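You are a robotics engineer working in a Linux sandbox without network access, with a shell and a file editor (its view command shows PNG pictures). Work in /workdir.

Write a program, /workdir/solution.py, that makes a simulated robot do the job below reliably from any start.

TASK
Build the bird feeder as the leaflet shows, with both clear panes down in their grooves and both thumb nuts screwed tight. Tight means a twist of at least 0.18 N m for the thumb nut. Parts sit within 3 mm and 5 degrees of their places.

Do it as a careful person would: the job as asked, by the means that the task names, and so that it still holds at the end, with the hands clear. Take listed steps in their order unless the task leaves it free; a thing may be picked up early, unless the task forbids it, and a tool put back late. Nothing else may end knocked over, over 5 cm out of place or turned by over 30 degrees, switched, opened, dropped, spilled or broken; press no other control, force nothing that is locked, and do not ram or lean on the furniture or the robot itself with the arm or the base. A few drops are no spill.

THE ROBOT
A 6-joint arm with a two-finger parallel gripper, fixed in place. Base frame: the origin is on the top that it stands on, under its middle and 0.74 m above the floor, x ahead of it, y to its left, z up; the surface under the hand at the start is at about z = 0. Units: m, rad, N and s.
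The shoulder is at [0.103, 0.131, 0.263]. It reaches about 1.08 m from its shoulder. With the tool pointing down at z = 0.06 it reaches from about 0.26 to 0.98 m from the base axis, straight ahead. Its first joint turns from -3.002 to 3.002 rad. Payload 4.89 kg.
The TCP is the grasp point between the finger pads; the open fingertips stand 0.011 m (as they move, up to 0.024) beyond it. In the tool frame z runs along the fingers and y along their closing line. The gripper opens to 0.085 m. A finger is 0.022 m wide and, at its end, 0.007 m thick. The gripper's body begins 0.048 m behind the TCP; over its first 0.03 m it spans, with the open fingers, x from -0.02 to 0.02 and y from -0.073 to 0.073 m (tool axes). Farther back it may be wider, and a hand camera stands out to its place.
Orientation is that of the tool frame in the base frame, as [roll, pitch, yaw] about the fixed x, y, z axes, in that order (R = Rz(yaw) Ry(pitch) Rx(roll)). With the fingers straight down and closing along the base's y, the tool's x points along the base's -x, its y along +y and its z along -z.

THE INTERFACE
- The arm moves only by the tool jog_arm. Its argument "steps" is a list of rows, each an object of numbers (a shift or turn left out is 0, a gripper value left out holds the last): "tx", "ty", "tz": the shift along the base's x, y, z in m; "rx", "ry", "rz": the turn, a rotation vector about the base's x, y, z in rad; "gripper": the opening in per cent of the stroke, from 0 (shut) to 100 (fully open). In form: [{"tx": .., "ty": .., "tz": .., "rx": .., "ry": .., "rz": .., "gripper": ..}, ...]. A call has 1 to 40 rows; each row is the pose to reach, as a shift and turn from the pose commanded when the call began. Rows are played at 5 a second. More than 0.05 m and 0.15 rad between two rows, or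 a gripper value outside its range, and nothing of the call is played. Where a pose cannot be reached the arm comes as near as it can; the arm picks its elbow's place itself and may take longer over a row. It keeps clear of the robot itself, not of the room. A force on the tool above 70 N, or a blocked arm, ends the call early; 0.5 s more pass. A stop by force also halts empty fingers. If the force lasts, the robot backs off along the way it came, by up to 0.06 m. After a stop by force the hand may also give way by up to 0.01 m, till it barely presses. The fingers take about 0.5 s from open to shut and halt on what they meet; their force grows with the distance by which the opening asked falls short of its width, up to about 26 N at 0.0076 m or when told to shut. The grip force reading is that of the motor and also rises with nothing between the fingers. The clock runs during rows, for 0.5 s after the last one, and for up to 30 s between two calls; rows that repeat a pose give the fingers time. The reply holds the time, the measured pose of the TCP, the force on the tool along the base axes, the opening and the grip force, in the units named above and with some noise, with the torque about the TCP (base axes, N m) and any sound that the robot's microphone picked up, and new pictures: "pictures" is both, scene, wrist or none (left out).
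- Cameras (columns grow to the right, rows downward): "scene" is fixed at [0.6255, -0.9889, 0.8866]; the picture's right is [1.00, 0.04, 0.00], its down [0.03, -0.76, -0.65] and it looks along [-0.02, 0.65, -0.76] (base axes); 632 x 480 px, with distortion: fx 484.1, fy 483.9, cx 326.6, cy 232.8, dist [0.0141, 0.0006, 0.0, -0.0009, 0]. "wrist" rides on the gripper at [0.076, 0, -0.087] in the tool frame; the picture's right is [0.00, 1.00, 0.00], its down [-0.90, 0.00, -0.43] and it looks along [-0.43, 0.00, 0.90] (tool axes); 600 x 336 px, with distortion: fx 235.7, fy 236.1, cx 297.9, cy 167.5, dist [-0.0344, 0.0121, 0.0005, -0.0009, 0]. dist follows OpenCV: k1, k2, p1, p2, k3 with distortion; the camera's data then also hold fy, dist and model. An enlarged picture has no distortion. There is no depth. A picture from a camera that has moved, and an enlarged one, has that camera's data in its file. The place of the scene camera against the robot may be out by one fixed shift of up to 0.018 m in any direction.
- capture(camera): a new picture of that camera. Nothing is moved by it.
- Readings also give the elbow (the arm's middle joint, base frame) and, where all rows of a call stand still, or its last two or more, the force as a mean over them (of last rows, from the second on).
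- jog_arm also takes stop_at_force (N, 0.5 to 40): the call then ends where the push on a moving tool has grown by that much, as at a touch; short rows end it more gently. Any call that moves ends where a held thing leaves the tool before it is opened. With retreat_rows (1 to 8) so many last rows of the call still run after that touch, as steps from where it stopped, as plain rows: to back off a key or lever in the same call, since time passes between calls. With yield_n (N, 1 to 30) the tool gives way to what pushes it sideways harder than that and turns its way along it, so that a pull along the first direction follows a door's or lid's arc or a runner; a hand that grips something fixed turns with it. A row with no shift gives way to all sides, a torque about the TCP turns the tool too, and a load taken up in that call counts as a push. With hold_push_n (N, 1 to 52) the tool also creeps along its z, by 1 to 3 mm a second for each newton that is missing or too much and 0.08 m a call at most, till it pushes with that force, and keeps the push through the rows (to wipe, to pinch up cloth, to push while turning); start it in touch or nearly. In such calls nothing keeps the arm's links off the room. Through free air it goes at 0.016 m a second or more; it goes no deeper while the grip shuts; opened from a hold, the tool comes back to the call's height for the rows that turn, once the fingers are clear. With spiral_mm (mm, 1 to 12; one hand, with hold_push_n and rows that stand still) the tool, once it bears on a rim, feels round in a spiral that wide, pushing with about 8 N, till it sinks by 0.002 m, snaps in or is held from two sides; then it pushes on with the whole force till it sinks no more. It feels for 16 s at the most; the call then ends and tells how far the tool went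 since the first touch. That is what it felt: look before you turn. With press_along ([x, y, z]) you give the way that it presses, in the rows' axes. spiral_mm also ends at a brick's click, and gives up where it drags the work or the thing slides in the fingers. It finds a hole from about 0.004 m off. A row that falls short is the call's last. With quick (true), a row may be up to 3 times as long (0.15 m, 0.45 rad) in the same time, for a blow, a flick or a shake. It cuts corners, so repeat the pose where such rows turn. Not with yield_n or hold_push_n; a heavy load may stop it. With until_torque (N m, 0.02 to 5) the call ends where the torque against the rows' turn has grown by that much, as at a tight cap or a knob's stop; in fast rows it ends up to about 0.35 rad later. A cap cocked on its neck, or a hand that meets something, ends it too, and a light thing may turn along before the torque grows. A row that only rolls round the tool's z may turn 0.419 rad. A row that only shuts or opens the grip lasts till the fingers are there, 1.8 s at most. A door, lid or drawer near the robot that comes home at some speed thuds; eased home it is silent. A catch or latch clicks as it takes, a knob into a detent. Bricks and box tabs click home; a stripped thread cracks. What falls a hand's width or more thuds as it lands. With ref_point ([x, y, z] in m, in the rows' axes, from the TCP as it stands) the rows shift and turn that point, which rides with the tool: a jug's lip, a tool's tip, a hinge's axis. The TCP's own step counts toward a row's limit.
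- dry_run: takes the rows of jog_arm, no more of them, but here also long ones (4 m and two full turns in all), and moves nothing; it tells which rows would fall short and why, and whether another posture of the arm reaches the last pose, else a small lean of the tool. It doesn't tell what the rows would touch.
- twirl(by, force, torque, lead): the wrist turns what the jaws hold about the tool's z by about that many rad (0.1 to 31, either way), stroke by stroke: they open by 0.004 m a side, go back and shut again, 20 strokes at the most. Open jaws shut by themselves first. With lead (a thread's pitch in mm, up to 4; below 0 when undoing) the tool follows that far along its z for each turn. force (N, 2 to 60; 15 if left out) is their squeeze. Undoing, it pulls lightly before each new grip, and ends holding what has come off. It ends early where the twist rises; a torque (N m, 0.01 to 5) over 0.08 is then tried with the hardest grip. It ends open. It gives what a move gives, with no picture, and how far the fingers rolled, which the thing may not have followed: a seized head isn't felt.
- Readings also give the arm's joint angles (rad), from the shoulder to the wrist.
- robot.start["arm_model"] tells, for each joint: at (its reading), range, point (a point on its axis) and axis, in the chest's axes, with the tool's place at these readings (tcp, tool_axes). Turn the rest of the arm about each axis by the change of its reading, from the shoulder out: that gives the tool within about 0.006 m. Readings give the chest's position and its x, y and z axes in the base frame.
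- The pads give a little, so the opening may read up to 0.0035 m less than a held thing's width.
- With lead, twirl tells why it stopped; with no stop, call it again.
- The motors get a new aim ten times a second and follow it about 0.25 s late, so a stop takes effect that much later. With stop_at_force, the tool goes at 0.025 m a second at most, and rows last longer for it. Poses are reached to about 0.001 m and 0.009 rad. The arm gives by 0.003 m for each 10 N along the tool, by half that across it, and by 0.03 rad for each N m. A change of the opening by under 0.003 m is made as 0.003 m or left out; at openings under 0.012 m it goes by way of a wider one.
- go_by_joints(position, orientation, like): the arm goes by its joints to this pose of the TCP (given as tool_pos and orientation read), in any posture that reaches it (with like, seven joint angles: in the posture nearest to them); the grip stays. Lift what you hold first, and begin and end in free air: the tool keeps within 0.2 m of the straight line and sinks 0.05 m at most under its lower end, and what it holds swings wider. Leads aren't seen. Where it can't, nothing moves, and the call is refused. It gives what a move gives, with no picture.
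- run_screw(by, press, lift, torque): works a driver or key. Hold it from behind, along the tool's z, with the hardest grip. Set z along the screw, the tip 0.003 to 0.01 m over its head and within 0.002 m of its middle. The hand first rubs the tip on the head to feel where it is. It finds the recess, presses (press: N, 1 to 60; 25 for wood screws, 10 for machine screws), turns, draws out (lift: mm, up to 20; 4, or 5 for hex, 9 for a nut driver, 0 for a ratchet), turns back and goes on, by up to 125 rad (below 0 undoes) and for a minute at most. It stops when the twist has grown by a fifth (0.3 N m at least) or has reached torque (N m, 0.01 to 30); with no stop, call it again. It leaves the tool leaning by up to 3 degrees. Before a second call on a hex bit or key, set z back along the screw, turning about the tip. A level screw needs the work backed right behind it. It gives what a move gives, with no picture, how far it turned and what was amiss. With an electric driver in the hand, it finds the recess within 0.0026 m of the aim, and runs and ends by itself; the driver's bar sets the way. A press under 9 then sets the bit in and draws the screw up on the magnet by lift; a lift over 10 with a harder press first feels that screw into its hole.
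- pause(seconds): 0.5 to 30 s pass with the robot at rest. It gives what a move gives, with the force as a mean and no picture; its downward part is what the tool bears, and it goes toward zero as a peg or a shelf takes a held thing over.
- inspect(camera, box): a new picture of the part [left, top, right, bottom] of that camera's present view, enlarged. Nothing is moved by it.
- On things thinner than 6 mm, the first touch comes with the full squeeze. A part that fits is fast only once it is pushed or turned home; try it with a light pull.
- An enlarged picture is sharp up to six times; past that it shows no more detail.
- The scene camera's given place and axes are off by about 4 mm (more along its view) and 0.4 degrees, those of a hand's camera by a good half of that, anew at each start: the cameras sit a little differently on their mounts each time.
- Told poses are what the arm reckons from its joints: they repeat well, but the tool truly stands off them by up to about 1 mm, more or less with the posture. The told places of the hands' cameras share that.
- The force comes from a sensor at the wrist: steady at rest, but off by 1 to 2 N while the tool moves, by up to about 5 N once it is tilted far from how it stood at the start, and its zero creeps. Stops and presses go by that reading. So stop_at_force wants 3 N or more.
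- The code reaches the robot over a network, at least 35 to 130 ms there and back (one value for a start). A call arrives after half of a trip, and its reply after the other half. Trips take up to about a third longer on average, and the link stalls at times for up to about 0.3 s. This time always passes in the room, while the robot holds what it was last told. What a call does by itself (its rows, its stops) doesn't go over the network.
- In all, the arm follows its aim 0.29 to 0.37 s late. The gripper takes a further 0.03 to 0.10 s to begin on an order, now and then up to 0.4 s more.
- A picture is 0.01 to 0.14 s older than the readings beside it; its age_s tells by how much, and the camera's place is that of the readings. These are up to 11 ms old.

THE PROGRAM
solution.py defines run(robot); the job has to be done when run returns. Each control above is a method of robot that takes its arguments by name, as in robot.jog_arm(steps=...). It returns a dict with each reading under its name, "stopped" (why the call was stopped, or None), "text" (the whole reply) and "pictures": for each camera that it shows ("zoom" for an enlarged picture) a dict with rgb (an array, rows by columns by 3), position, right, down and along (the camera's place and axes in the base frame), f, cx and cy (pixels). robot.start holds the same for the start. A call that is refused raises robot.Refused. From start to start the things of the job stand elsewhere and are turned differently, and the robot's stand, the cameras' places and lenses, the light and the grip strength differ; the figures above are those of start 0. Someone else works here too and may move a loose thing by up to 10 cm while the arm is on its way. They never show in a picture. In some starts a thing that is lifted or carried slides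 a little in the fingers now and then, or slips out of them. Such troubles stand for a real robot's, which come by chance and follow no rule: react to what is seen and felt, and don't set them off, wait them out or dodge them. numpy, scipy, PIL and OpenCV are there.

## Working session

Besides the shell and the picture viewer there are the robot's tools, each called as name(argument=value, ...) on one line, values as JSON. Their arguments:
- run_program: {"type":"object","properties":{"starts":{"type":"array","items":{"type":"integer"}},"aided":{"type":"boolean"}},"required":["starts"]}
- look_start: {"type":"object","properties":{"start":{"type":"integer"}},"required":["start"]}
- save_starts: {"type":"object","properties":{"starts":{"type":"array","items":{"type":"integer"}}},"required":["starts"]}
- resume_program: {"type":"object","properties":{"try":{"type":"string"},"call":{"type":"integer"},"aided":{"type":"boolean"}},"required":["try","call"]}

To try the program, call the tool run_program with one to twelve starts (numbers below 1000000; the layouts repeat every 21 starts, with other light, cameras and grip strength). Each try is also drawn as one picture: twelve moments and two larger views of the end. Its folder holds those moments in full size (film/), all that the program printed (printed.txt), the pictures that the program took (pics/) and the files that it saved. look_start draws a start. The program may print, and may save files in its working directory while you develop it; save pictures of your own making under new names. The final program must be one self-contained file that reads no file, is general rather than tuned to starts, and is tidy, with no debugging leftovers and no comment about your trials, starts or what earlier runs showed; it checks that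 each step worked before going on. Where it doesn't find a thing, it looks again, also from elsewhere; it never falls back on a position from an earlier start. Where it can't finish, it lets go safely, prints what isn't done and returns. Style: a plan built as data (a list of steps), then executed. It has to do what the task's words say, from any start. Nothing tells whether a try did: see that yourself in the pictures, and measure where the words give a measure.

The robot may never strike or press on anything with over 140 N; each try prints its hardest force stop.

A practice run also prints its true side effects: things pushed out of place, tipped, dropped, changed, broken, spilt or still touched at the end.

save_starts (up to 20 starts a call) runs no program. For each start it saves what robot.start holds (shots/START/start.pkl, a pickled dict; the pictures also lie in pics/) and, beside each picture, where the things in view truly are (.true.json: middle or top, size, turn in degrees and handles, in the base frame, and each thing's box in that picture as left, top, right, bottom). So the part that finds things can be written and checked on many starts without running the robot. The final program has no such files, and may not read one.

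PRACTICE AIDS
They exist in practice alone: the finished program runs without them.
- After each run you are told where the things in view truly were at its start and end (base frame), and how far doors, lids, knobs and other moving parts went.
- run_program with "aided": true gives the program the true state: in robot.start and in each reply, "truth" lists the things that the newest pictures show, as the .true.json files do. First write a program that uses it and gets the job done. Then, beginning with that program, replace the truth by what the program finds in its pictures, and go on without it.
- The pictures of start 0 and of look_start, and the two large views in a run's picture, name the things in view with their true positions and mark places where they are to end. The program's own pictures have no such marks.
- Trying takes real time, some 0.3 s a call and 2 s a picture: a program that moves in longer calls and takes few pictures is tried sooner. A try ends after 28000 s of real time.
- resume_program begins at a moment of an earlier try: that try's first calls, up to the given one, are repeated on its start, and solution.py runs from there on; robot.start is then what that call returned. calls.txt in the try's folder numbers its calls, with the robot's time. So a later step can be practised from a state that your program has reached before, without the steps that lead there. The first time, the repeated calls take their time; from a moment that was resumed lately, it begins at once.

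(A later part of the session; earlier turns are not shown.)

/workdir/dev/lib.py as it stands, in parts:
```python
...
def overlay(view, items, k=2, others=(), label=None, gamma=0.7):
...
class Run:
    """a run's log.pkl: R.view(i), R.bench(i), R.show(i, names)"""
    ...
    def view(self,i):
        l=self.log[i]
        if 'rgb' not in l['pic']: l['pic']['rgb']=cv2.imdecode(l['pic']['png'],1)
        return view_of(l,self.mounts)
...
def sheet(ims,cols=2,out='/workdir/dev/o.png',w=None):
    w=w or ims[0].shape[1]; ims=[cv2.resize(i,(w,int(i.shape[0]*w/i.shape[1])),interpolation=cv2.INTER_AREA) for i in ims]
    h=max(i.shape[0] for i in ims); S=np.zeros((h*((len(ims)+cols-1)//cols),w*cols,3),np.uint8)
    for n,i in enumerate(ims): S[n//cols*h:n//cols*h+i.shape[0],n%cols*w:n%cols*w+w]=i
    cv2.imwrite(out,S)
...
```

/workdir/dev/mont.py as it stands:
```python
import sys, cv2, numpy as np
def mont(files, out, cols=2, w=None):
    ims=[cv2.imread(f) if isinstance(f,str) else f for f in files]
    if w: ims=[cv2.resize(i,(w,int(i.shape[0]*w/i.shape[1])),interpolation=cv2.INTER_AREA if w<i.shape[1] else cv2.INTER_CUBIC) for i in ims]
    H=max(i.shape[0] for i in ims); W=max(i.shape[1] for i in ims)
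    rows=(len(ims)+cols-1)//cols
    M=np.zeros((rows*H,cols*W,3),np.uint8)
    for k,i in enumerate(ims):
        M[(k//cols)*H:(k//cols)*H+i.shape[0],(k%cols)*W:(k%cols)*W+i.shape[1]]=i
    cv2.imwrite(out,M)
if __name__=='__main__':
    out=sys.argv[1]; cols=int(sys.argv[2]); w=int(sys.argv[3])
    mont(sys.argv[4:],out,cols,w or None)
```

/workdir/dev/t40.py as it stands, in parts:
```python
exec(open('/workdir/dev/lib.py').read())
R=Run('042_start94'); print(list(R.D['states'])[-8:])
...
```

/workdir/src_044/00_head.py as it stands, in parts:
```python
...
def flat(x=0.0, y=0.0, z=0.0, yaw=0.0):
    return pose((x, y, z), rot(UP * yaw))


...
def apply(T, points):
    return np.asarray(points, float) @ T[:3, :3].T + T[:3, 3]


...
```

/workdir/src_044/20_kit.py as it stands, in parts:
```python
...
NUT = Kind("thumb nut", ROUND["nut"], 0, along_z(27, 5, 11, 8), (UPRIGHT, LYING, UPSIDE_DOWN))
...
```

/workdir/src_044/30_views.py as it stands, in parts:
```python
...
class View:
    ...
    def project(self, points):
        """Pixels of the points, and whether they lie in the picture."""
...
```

```bash
cd /workdir && sed -n '1051,1245p' runs/044_start1025/trace.txt | grep -v "fit\[best_of\]\|fit\[review" | cut -c1-230; sed -n '3305,3530p' runs/044_start1025/trace.txt | grep -v "fit\[\| pic " | cut -c1-200
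```

```text
STEP 16 thumb nut call 427 t=730
 > advance thumb nut thumb nut c427
 > choose thumb nut thumb nut 
 < choose cost 0.0 pinch (0, 0, 11) lean 0 open 43 berth feeder floor
   #430 jog_arm n=16  d=[352.  249.9  10.9] t=736 at [555.2 742.2 207.7] F=[-0.9  0.  -1. ] tq=[-0.03, -0.1, 0.02] gap=43.6 g=0 
   #431 jog_arm n=32 stop_a=10 d=[   0.1    0.2 -154.9] t=743 at [555.2 742.3  52.6] F=[-0.6  0.3 -0.5] tq=[-0.06, -0.07, 0.01] gap=43.6 g=0 
 > sight thumb nut 
   #432 pic 172 wrist 
   #433 pic 173 wrist zoom
   fit[sight] thumb nut m=0.86 n=226 moved [-0.3  0.5 -0.2] [-0.01, 0.01, 0.0]
   sure? 0.86+0.95 at [555.1 743.4  -0.2]
   #434 pic 174 scene 
 > pick thumb nut  
   #435 jog_arm n=2  d=[-0.2  0.7  0.3] t=745 at [555.4 742.1  52.7] F=[-0.6  0.3  0.1] tq=[-0.05, -0.06, 0.03] gap=43.6 g=0 
   #436 jog_arm n=8 stop_a=6 d=[  0.    0.  -24.2] t=748 at [555.7 742.8  28.6] F=[-0.9 -0.6 -0.2] tq=[0.05, -0.12, 0.03] gap=43.6 g=0 
   #437 jog_arm n=2  d=[0. 0. 0.] t=749 at [555.7 742.9  28.9] F=[-0.8  0.   0.2] tq=[0.0, -0.1, 0.03] gap=26.8 g=43 
   #439 jog_arm n=33  d=[-251.  -151.1  196.4] t=751 at [509.7 723.5  55.4] F=[-1.2  0.3 -1.3] tq=[-0.06, -0.13, 0.03] gap=0.0 g=35 STOP stopped in row 6: the held thing left the tool; the commanded pose is now the measured one
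   #440 jog_arm n=2  d=[0. 0. 0.] t=752 at [509.5 723.5  55.5] F=[-0.9  0.4 -1. ] tq=[-0.07, -0.09, 0.02] gap=36.0 g=0 
 ! advance: the thumb nut left the fingers
 > advance thumb nut thumb nut c440
 > find_part thumb nut 
   #442 jog_arm n=8  d=[-34.9 -55.9 175. ] t=755 at [474.7 667.  230.7] F=[-0.4  0.3 -1.2] tq=[-0.06, -0.04, 0.02] gap=85.2 g=0 
   #443 pic 175 wrist 
   #444 pic 176 wrist zoom
   #446 jog_arm n=21  d=[101.   54.   -0.2] t=760 at [575.3 721.1 229.3] F=[-1.   0.2 -1.1] tq=[-0.05, -0.12, 0.03] gap=85.2 g=0 
   #447 pic 177 wrist 
   #448 pic 178 wrist zoom
   #450 jog_arm n=24  d=[-62.8  41.3 -20. ] t=766 at [512.6 762.8 209.7] F=[-0.9 -0.2 -0.6] tq=[0.01, -0.12, 0.02] gap=85.2 g=0 
   #451 jog_arm n=14  d=[-34.   19.3  20.4] t=770 at [478.7 782.3 230.6] F=[-0.5 -0.4 -1.4] tq=[0.03, -0.05, 0.02] gap=85.2 g=0 
   #452 pic 179 wrist 
   #453 pic 180 wrist zoom
   #454 pic 181 scene 
 > make_out thumb nut    
 < make_out m=0.79 c=0.97 n=690 [517.6 763.5  -3.8] [-12.43, 0.53, 74.23]
   sure? 0.79+0.97 at [517.6 763.5  -3.8]
   sure? 0.79+0.97 at [517.6 763.5  -3.8]
   sure? 0.79+0.97 at [517.6 763.5  -3.8]
 < found [516.7 764.8   0. ] [-0.0, 0.0, -55.2] 
 > audit  
   (cpu 37 s)
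   #456 jog_arm n=24  d=[-135.2 -214.4  -20.4] t=806 at [344.  567.6 210. ] F=[-0.2  0.4 -0.6] tq=[-0.08, -0.01, 0.03] gap=85.2 g=0 
   #457 jog_arm n=9  d=[-38.7 -66.6  84.4] t=809 at [305.  500.8 294.6] F=[-0.3  0.2 -0.9] tq=[-0.05, -0.03, 0.02] gap=85.2 g=0 
   #458 pic 182 wrist 
   #459 pic 183 wrist zoom
   #461 jog_arm n=25  d=[-88.9  76.2 -22.8] t=815 at [216.3 577.2 271.7] F=[-0.1 -0.2 -1. ] tq=[0.01, 0.0, 0.03] gap=85.2 g=0 
   #462 jog_arm n=5  d=[-12.6   8.4  22.7] t=817 at [203.6 585.9 294.3] F=[ 0.1  0.  -1.2] tq=[-0.03, 0.04, 0.02] gap=85.2 g=0 
   #463 pic 184 wrist 
   #464 pic 185 wrist zoom
   fit[refit] feeder floor m=0.69 n=1338 moved [-0.1 -0.  -0.1] [0.03, 0.02, -0.01]
 > review  
 > advance thumb nut thumb nut c464
 > choose thumb nut thumb nut 
 < choose cost 0.0 pinch (0, 0, 11) lean 0 open 43 berth feeder floor
   #467 jog_arm n=16  d=[313.2 179.2 -84.4] t=823 at [517.2 764.7 210.3] F=[-0.6  0.1 -0.8] tq=[-0.04, -0.06, 0.02] gap=43.6 g=0 
   #468 jog_arm n=33 stop_a=10 d=[  -0.1    0.  -155.7] t=830 at [516.5 764.8  54. ] F=[-0.6  0.5 -1. ] tq=[-0.09, -0.06, 0.03] gap=43.6 g=0 
 > sight thumb nut 
   #469 pic 186 wrist 
   #470 pic 187 wrist zoom
   fit[sight] thumb nut m=0.65 n=228 moved [ 0.6 -0.1 -0.4] [-0.0, 0.0, -0.0]
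   sure? 0.65+0.96 at [515.  764.3  -0.4]
   #471 pic 188 scene 
 > pick thumb nut  
   #472 jog_arm n=2  d=[-1.7 -0.5 -0.4] t=832 at [515.2 764.   53.8] F=[-0.3  0.  -0.9] tq=[-0.03, -0.03, 0.03] gap=43.6 g=0 
   #473 jog_arm n=8 stop_a=6 d=[  0.    0.  -24.2] t=834 at [515.  764.2  30. ] F=[-0.6 -0.1 -0.6] tq=[-0.01, -0.08, 0.04] gap=43.6 g=0 
   #474 jog_arm n=2  d=[0. 0. 0.] t=837 at [515.  764.2  30. ] F=[-0.3 -0.9 -0.3] tq=[0.05, -0.05, 0.03] gap=26.4 g=43 
   #476 jog_arm n=31  d=[-210.8 -172.3  196.4] t=844 at [304.7 592.2 226.4] F=[-0.6  0.7 -1.2] tq=[-0.12, -0.07, 0.03] gap=26.4 g=43 
 > insert  
 > measure  
   #477 pic 189 wrist 
   #478 pic 190 wrist zoom
   fit[refit] feeder floor m=0.88 n=174 moved [-0.1 -0.1  0.2] [-0.08, 0.07, -0.11]
   #479 pic 191 scene zoom
   fit[overlook] group m=0.89 n=252 moved [-0. -0. -0.] [0.0, -0.0, 0.0]
   fit[measure] thumb nut m=0.75 n=233 moved [ 2.6  0.1 -4.1] [0.04, -0.47, 0.0]
   fit[measure] thumb nut m=0.49 n=233 moved [-1.2  0.2  1. ] [-0.13, 0.66, -0.0]
   fit[measure] thumb nut m=0.56 n=236 moved [2.4 0.6 0.4] [0.09, -3.28, 0.01]
   fit[measure] thumb nut m=0.45 n=253 moved [-0.5 -0.1  0. ] [-0.03, -0.79, 0.0]
   fit[measure] thumb nut m=0.69 n=233 moved [ 1.3  0.2 -1.5] [0.02, -2.34, 0.0]
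   fit[measure] thumb nut m=0.51 n=240 moved [-2.2  0.4  1.4] [-0.08, -0.24, -0.0]
   fit[measure] thumb nut m=0.51 n=238 moved [ 2.3  0.1 -0.5] [0.02, -3.59, 0.01]
   fit[measure] thumb nut m=0.50 n=253 moved [-0.6 -0.2  0.4] [-0.05, -1.34, -0.0]
   fit[measure] thumb nut m=0.67 n=234 moved [ 0.  -0.1 -1.4] [0.05, -0.62, 0.0]
   fit[measure] thumb nut m=0.52 n=229 moved [-2.4  0.4  2.8] [0.01, -2.13, 0.01]
   fit[measure] thumb nut m=0.69 n=229 moved [ 2.2 -0.   1.5] [0.02, -2.76, 0.0]
   fit[measure] thumb nut m=0.44 n=255 moved [ 1.3 -0.1 -2.3] [-0.08, -1.55, 0.0]
   fit[measure] thumb nut m=0.65 n=237 moved [ 1.3  0.2 -1.4] [-0.08, -1.54, 0.0]
   fit[measure] thumb nut m=0.51 n=242 moved [ 2.3  0.2 -1.2] [-0.06, 0.21, -0.0]
   fit[measure] thumb nut m=0.54 n=239 moved [-0.8  0.3  1.3] [0.05, -2.44, 0.01]
   fit[measure] thumb nut m=0.50 n=273 moved [ 0.3 -0.5 -0.3] [-0.02, 4.3, -0.02]
   fit[measure] thumb nut m=0.70 n=231 moved [ 1.  -0.1 -2.9] [0.04, 0.12, -0.0]
   fit[measure] thumb nut m=0.49 n=219 moved [-0.9  0.2  2.1] [-0.09, -1.35, 0.0]
   fit[measure] thumb nut m=0.56 n=228 moved [1.2 0.3 2.5] [0.05, -1.48, -0.0]
   fit[measure] thumb nut m=0.55 n=250 moved [ 2.  -0.4 -1.7] [-0.05, -2.34, 0.01]
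   #480 jog_arm n=4 stop_a=8 d=[ -1.2  -1.9 -12.5] t=847 at [302.8 590.2 213.6] F=[-0.1 -0.1 -1.2] tq=[-0.02, 0.01, 0.03] gap=26.4 g=43 
   #481 jog_arm n=13 stop_a=6 d=[  0.   -0.  -16.2] t=850 at [302.8 590.4 197.1] F=[ 0.2  0.3 -1. ] tq=[-0.05, 0.03, 0.03] gap=26.4 g=42 
 > twirl thumb nut 
   #482 twirl n=0 by=25.0,force=30,torque=0.25,lead=1.25 d=[0 0 0] t=872 at [305.8 592.2 195. ] F=[ 0.  -0.6 -0.6] tq=[0.04, -0.02, 0.03] gap=17.6 g=42 STOP fingers rolled: 2.618 | strokes: 2 | stopped: the grip shut on nothing
 > let_go thumb nut  
   #483 jog_arm n=2  d=[0. 0. 0.] t=873 at [305.8 592.2 194.9] F=[-0.4 -0.4 -0.3] tq=[0.03, -0.04, 0.03] gap=43.2 g=0 
   #484 jog_arm n=4  d=[ 0.  0. 27.] t=874 at [305.6 591.7 221.5] F=[ 0.1  0.2 -1.6] tq=[-0.05, 0.03, 0.02] gap=43.6 g=0 
 > check thumb nut thumb nut 
   #485 pic 192 wrist 
   #486 pic 193 wrist zoom
   fit[refit] feeder floor m=0.84 n=183 moved [ 2.4 -0.7  0. ] [-0.02, 0.02, -0.31]
   #487 pic 194 scene zoom
   fit[overlook] group m=0.80 n=283 moved [ 0. -0. -0.] [0.0, 0.0, 0.0]
   fit[judge] thumb nut m=0.65 n=344 moved [-1.4 -0.5 -1.3] [0.07, 1.07, -0.0]
   fit[judge] thumb nut m=0.51 n=355 moved [-1.  -0.4  0.9] [-0.62, 0.1, 0.0]
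   fit[judge] thumb nut m=0.42 n=357 moved [-1.6 -0.8 -0.2] [0.71, 0.99, -0.0]
 > shows_from_all_sides thumb nut thumb nut 
   #489 jog_arm n=9  d=[  81.9 -107.2  116.4] t=879 at [387.4 484.8 338.6] F=[-1.2  0.5 -1.7] tq=[-0.04, -0.11, -0.03] gap=85.2 g=0 
   #490 pic 195 wrist 
   #491 pic 196 wrist zoom
   #493 jog_arm n=24  d=[ -51.1  173.3 -114.1] t=885 at [336.3 657.6 223.4] F=[-0.3 -0.3 -0.9] tq=[-0.01, -0.06, 0.04] gap=85.2 g=0 
   #494 jog_arm n=11  d=[-35.4  67.2 114.1] t=888 at [301.2 725.3 337.7] F=[-0.1 -1.4  0.7] tq=[0.2, -0.01, 0.05] gap=85.2 g=0 
   #495 pic 197 wrist 
   #496 pic 198 wrist zoom
   #498 jog_arm n=17  d=[-127.6 -151.     0.1] t=892 at [173.5 574.3 337.8] F=[-0.5  0.3 -1. ] tq=[-0.07, -0.09, 0.0] gap=85.2 g=0 
   #499 pic 199 wrist 
   #500 pic 200 wrist zoom
   fit[refit] feeder floor m=0.73 n=1192 moved [ 0.  -0.2 -0.2] [-0.01, 0.04, 0.05]
   fit[judge] thumb nut m=0.78 n=694 moved [-0.3  0.1 -4.1] [0.34, 0.49, -0.0]
   fit[judge] thumb nut m=0.57 n=740 moved [-0.3 -0.2 -1.3] [-0.13, 0.36, 0.0]
   fit[judge] thumb nut m=0.34 n=744 moved [-0.2 -0.1 -0.4] [-0.45, 0.64, 0.0]
   sure? 0.78+0.77 at [306.6 592.4 152.5]
 > review  
 < check  [-0.3  0.1 -4.1] [0.34, 0.49, -0.0]
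 > advance thumb nut thumb nut c500
 > choose thumb nut thumb nut 
 < choose cost 0.1 pinch (0, 0, 11) lean 1 open 43 berth feeder floor
 < choose cost 0.2 pinch (0, 0, 11) lean 1 open 43 berth feeder floor
   #1110 jog_arm n=9  d=[ 132.6   18.7 -129.9] t=3541 at [305.4 595.6 210. ] F=[-0.4  0.8  0.7] tq=[-0.09, -0.04, 0.01] gap=43.6 g=0 
   #1111 jog_arm n=2 stop_a=10 d=[-0.  -0.  -2.5] t=3542 at [304.9 595.8 207.3] F=[-0.4  0.1  0.7] tq=[0.02, -0.03, 0.01] gap=43.6 g=0 
 > sight thumb nut 
   sure? 0.57+0.85 at [307.7 599.9 152.6]
 > pick thumb nut  
   #1115 jog_arm n=2  d=[ 2.2  4.5 -0.1] t=3544 at [307.4 600.2 207.4] F=[0.2 0.3 0.7] tq=[-0.03, 0.04, 0.01] gap=43.6 g=0 
   #1116 jog_arm n=8 stop_a=6 d=[ -0.   -0.  -24.7] t=3546 at [307.4 599.9 182.7] F=[0.2 0.3 1. ] tq=[-0.01, 0.05, 0.02] gap=43.6 g=0 
   #1117 jog_arm n=2  d=[0. 0. 0.] t=3548 at [307.4 599.9 182.9] F=[0.3 0.5 1.4] tq=[-0.02, 0.07, 0.02] gap=26.4 g=43 
   #1119 jog_arm n=7  d=[-1.9 -4.2 43.4] t=3550 at [305.7 596.3 226.3] F=[ 0.4  1.  -0.1] tq=[-0.11, 0.08, 0.0] gap=26.4 g=43 
 > insert  
 > measure  
   #1123 jog_arm n=5 stop_a=8 d=[  3.1   6.  -16.1] t=3553 at [308.5 601.9 210.2] F=[0.3 0.3 1. ] tq=[0.03, 0.03, 0.02] gap=26.4 g=43 
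   #1124 jog_arm n=13 stop_a=6 d=[  0.   -0.  -16.2] t=3556 at [308.7 602.  194.8] F=[ 0.5 -0.3  4.4] tq=[0.05, 0.09, 0.01] gap=26.4 g=42 
 > let_go thumb nut  
   #1125 jog_arm n=2  d=[0. 0. 0.] t=3558 at [308.4 602.2 193.8] F=[0.5 0.4 1.8] tq=[0.02, 0.06, 0.01] gap=43.6 g=0 
   #1126 jog_arm n=4  d=[ 0.  0. 31.] t=3559 at [308.3 601.9 224.9] F=[1.  0.5 0.5] tq=[-0.03, 0.14, 0.0] gap=43.6 g=0 
 > check thumb nut thumb nut 
 > shows_from_all_sides thumb nut thumb nut 
   #1131 jog_arm n=13  d=[  78.6 -112.4  116.6] t=3564 at [387.1 489.1 342.1] F=[-0.1  1.1 -0.3] tq=[-0.11, 0.01, 0.02] gap=85.2 g=0 
   #1135 jog_arm n=24  d=[ -51.8  173.2 -114. ] t=3570 at [335.5 662.3 227.3] F=[0.8 0.3 0.8] tq=[0.02, 0.16, -0.02] gap=85.2 g=0 
   #1136 jog_arm n=11  d=[-35.7  67.  113.9] t=3573 at [299.4 729.5 341.6] F=[ 1.1 -0.5  1.5] tq=[0.19, 0.15, -0.02] gap=85.2 g=0 
   #1140 jog_arm n=17  d=[-126.9 -151.4   -0. ] t=3578 at [172.6 578.  341.5] F=[0.2 0.3 0. ] tq=[-0.02, 0.05, 0.0] gap=85.2 g=0 
   sure? 0.29+0.00 at [304.9 595.9 155.2]
 < check LOST [-0.6  0.4 -1.4] [-0.09, 1.35, 0.0]
 > advance thumb nut thumb nut c1142
 > find_part thumb nut 
   #1144 jog_arm n=12  d=[ 106.9  -43.2 -111. ] t=3582 at [280.  534.5 230.3] F=[-0.2  0.6  0.7] tq=[-0.06, -0.02, 0.0] gap=85.2 g=0 
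   #1148 jog_arm n=21  d=[90.7 69.7  0. ] t=3587 at [370.3 605.  230.4] F=[0.2 0.7 1.1] tq=[-0.06, 0.04, 0.01] gap=85.2 g=0 
   #1152 jog_arm n=24  d=[-68.6  30.7 -20.4] t=3593 at [302.3 635.7 209.9] F=[ 1.1 -0.2  0.3] tq=[0.07, 0.17, 0.01] gap=85.2 g=0 
   #1153 jog_arm n=14  d=[-37.1  12.9  20.4] t=3597 at [264.9 648.3 230.1] F=[0.9 1.  0.9] tq=[-0.12, 0.13, 0.01] gap=85.2 g=0 
 > make_out thumb nut    
 < make_out m=0.89 c=0.73 n=743 [283.4 558.2 148.8] [-0.29, 0.81, 167.91]
   (cpu 9 s)
   #1158 jog_arm n=25  d=[  27.8 -155.5  136.4] t=3612 at [292.8 492.9 366.4] F=[0.2 0.6 0.6] tq=[-0.06, 0.05, 0.02] gap=85.2 g=0 
   #1162 jog_arm n=21  d=[ 42.7 106.1   0. ] t=3618 at [335.2 599.1 366.6] F=[0.3 0.7 0.9] tq=[-0.07, 0.06, 0.01] gap=85.2 g=0 
   #1166 jog_arm n=24  d=[-75.6  -8.2 -57.6] t=3624 at [259.4 591.1 308.5] F=[0.4 0.9 0.9] tq=[-0.09, 0.07, 0.02] gap=85.2 g=0 
   #1167 jog_arm n=14  d=[-37.6  -7.9  57.7] t=3627 at [222.  582.6 367.1] F=[ 0.1 -0.3  0.3] tq=[0.07, 0.03, 0.02] gap=85.2 g=0 
 > make_out thumb nut    
 < make_out m=0.86 c=0.98 n=690 [283.6 558.2 148.5] [-0.0, -0.36, 76.47]
   sure? 0.86+0.98 at [283.6 558.2 148.5]
   sure? 0.86+0.98 at [283.6 558.2 148.5]
 < found [283.6 558.2 148.5] [-0.0, -0.36, 76.47] 
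 > audit  
   #1171 jog_arm n=24  d=[ 81.  -74.5 -79.4] t=3641 at [303.3 508.2 287.5] F=[-0.3  0.9  0.4] tq=[-0.11, -0.03, 0.0] gap=85.2 g=0 
   #1172 jog_arm n=3  d=[ 3.  -3.5  7. ] t=3642 at [306.  504.4 294.5] F=[-0.2  1.1  0.7] tq=[-0.12, -0.02, 0.0] gap=85.2 g=0 
   #1176 jog_arm n=25  d=[-88.9  76.2 -22.8] t=3648 at [217.4 581.1 272.1] F=[0.1 0.4 0.5] tq=[-0.01, 0.03, 0.01] gap=85.2 g=0 
   #1177 jog_arm n=5  d=[-12.6   8.4  22.7] t=3650 at [204.  589.3 294.5] F=[1.  0.9 0.3] tq=[-0.09, 0.15, 0.01] gap=85.2 g=0 
 > review  
 > advance thumb nut thumb nut c1179
 > choose thumb nut thumb nut 
 < choose cost 0.0 pinch (0, 0, 11) lean 0 open 43 berth feeder floor
   #1182 jog_arm n=16  d=[ 78.8 -31.3 -84.4] t=3656 at [283.5 558.  209.8] F=[0.7 0.9 1. ] tq=[-0.1, 0.1, 0.02] gap=43.6 g=0 
   #1183 jog_arm n=3 stop_a=10 d=[-0.  0. -7.] t=3657 at [283.5 558.1 203.5] F=[0.1 0.7 1.8] tq=[-0.08, 0.03, 0.01] gap=43.6 g=0 
 > sight thumb nut 
   sure? 0.92+0.94 at [283.6 558.9 148. ]
 > pick thumb nut  
   #1187 jog_arm n=2  d=[ 0.1  0.7 -0.6] t=3659 at [283.8 559.1 202.1] F=[-0.1  0.7  1.4] tq=[-0.07, -0.01, 0.01] gap=43.6 g=0 
   #1188 jog_arm n=8 stop_a=6 d=[  0.    0.  -24.4] t=3662 at [283.9 559.  178.2] F=[0.5 0.4 1.1] tq=[-0.02, 0.08, 0.03] gap=43.6 g=0 
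   #1189 jog_arm n=2  d=[0. 0. 0.] t=3663 at [283.9 559.  178.3] F=[0.4 0.4 1.2] tq=[-0.04, 0.07, 0.03] gap=26.8 g=43 
   #1191 jog_arm n=8  d=[21.7 37.6 47.9] t=3666 at [305.1 596.3 225.7] F=[0.8 0.2 0.7] tq=[0.01, 0.12, 0.01] gap=26.8 g=43 
 > insert  
 > measure  
   #1195 jog_arm n=5 stop_a=8 d=[  0.   -0.2 -15.5] t=3668 at [305.1 596.2 210.2] F=[0.3 0.2 0.9] tq=[0.0, 0.06, 0.02] gap=26.8 g=43 
   #1196 jog_arm n=13 stop_a=6 d=[  0.    0.  -16.2] t=3671 at [305.6 596.8 194.8] F=[2.2 3.6 2.9] tq=[-0.01, 0.08, 0.02] gap=26.8 g=43 
 > twirl thumb nut 
   #1197 twirl n=0 by=25.0,force=30,torque=0.25,lead=1.25 d=[0 0 0] t=3739 at [305.2 595.5 191.2] F=[ 0.6  0.1 -0.1] tq=[0.03, 0.1, 0.03] gap=40.4 g=0 fingers rolled: 18.326 | strokes: 7
   #1198 twirl n=0 by=25.0,force=30,torque=0.25,lead=1.25 d=[0 0 0] t=3804 at [305.2 595.8 188.4] F=[0.9 0.4 1.2] tq=[0.0, 0.14, 0.02] gap=40.4 g=0 fingers rolled: 15.882 | strokes: 6
   #1199 twirl n=0 by=25.0,force=30,torque=0.25,lead=1.25 d=[0 0 0] t=3839 at [305.3 596.  187.9] F=[0.3 0.1 0.2] tq=[0.02, 0.05, 0.01] gap=39.6 g=0 STOP fingers rolled: 3.491 | strokes: 4 | stopped: 
 > let_go thumb nut  
   #1200 jog_arm n=2  d=[0. 0. 0.] t=3840 at [305.3 595.9 187.9] F=[0.2 0.3 0.2] tq=[0.0, 0.05, 0.01] gap=43.6 g=0 
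   #1201 jog_arm n=4  d=[ 0.   0.  35.1] t=3842 at [305.4 596.1 222.5] F=[0.4 0.3 0.3] tq=[0.0, 0.08, 0.01] gap=43.6 g=0 
 > check thumb nut thumb nut 
 > review  
 < check  [ 1.1 -0.2 -1. ] [-0.4, 0.44, 0.0]
STEP 17 thumb nut call 1204 t=3842
```

```bash
cd /workdir && cat > dev/t45.py <<'EOF'
exec(open('/workdir/dev/lib.py').read())
R=Run('044_start1025'); ims=[]
def crop(i,T,shape,half=.03,size=300):
    v=R.view(i); c=apply(T,shape.middle); p=v.project(c[None])[0][0]; r=int(half*v.focal[0]/math.dist(c,v.eye))
    k=size/(2*r); im=overlay(v,[],k); x,y=int((p[0]-r)*k),int((p[1]-r)*k)
    im=cv2.copyMakeBorder(im,size,size,size,size,0)[y+size:y+2*size,x+size:x+2*size].copy(); cv2.putText(im,str(i),(5,18),0,.5,(0,255,255)); return im
T=flat(.516,.7645)
ims=[crop(173,flat(.555,.743),NUT.shape)]+[crop(i,T,NUT.shape) for i in (176,178,180,187)]+[crop(i,flat(.3066,.5924,.155),NUT.shape) for i in (193,196,198)]
sheet(ims,4)
EOF
python3 dev/t45.py
```

```text
(no output)
```

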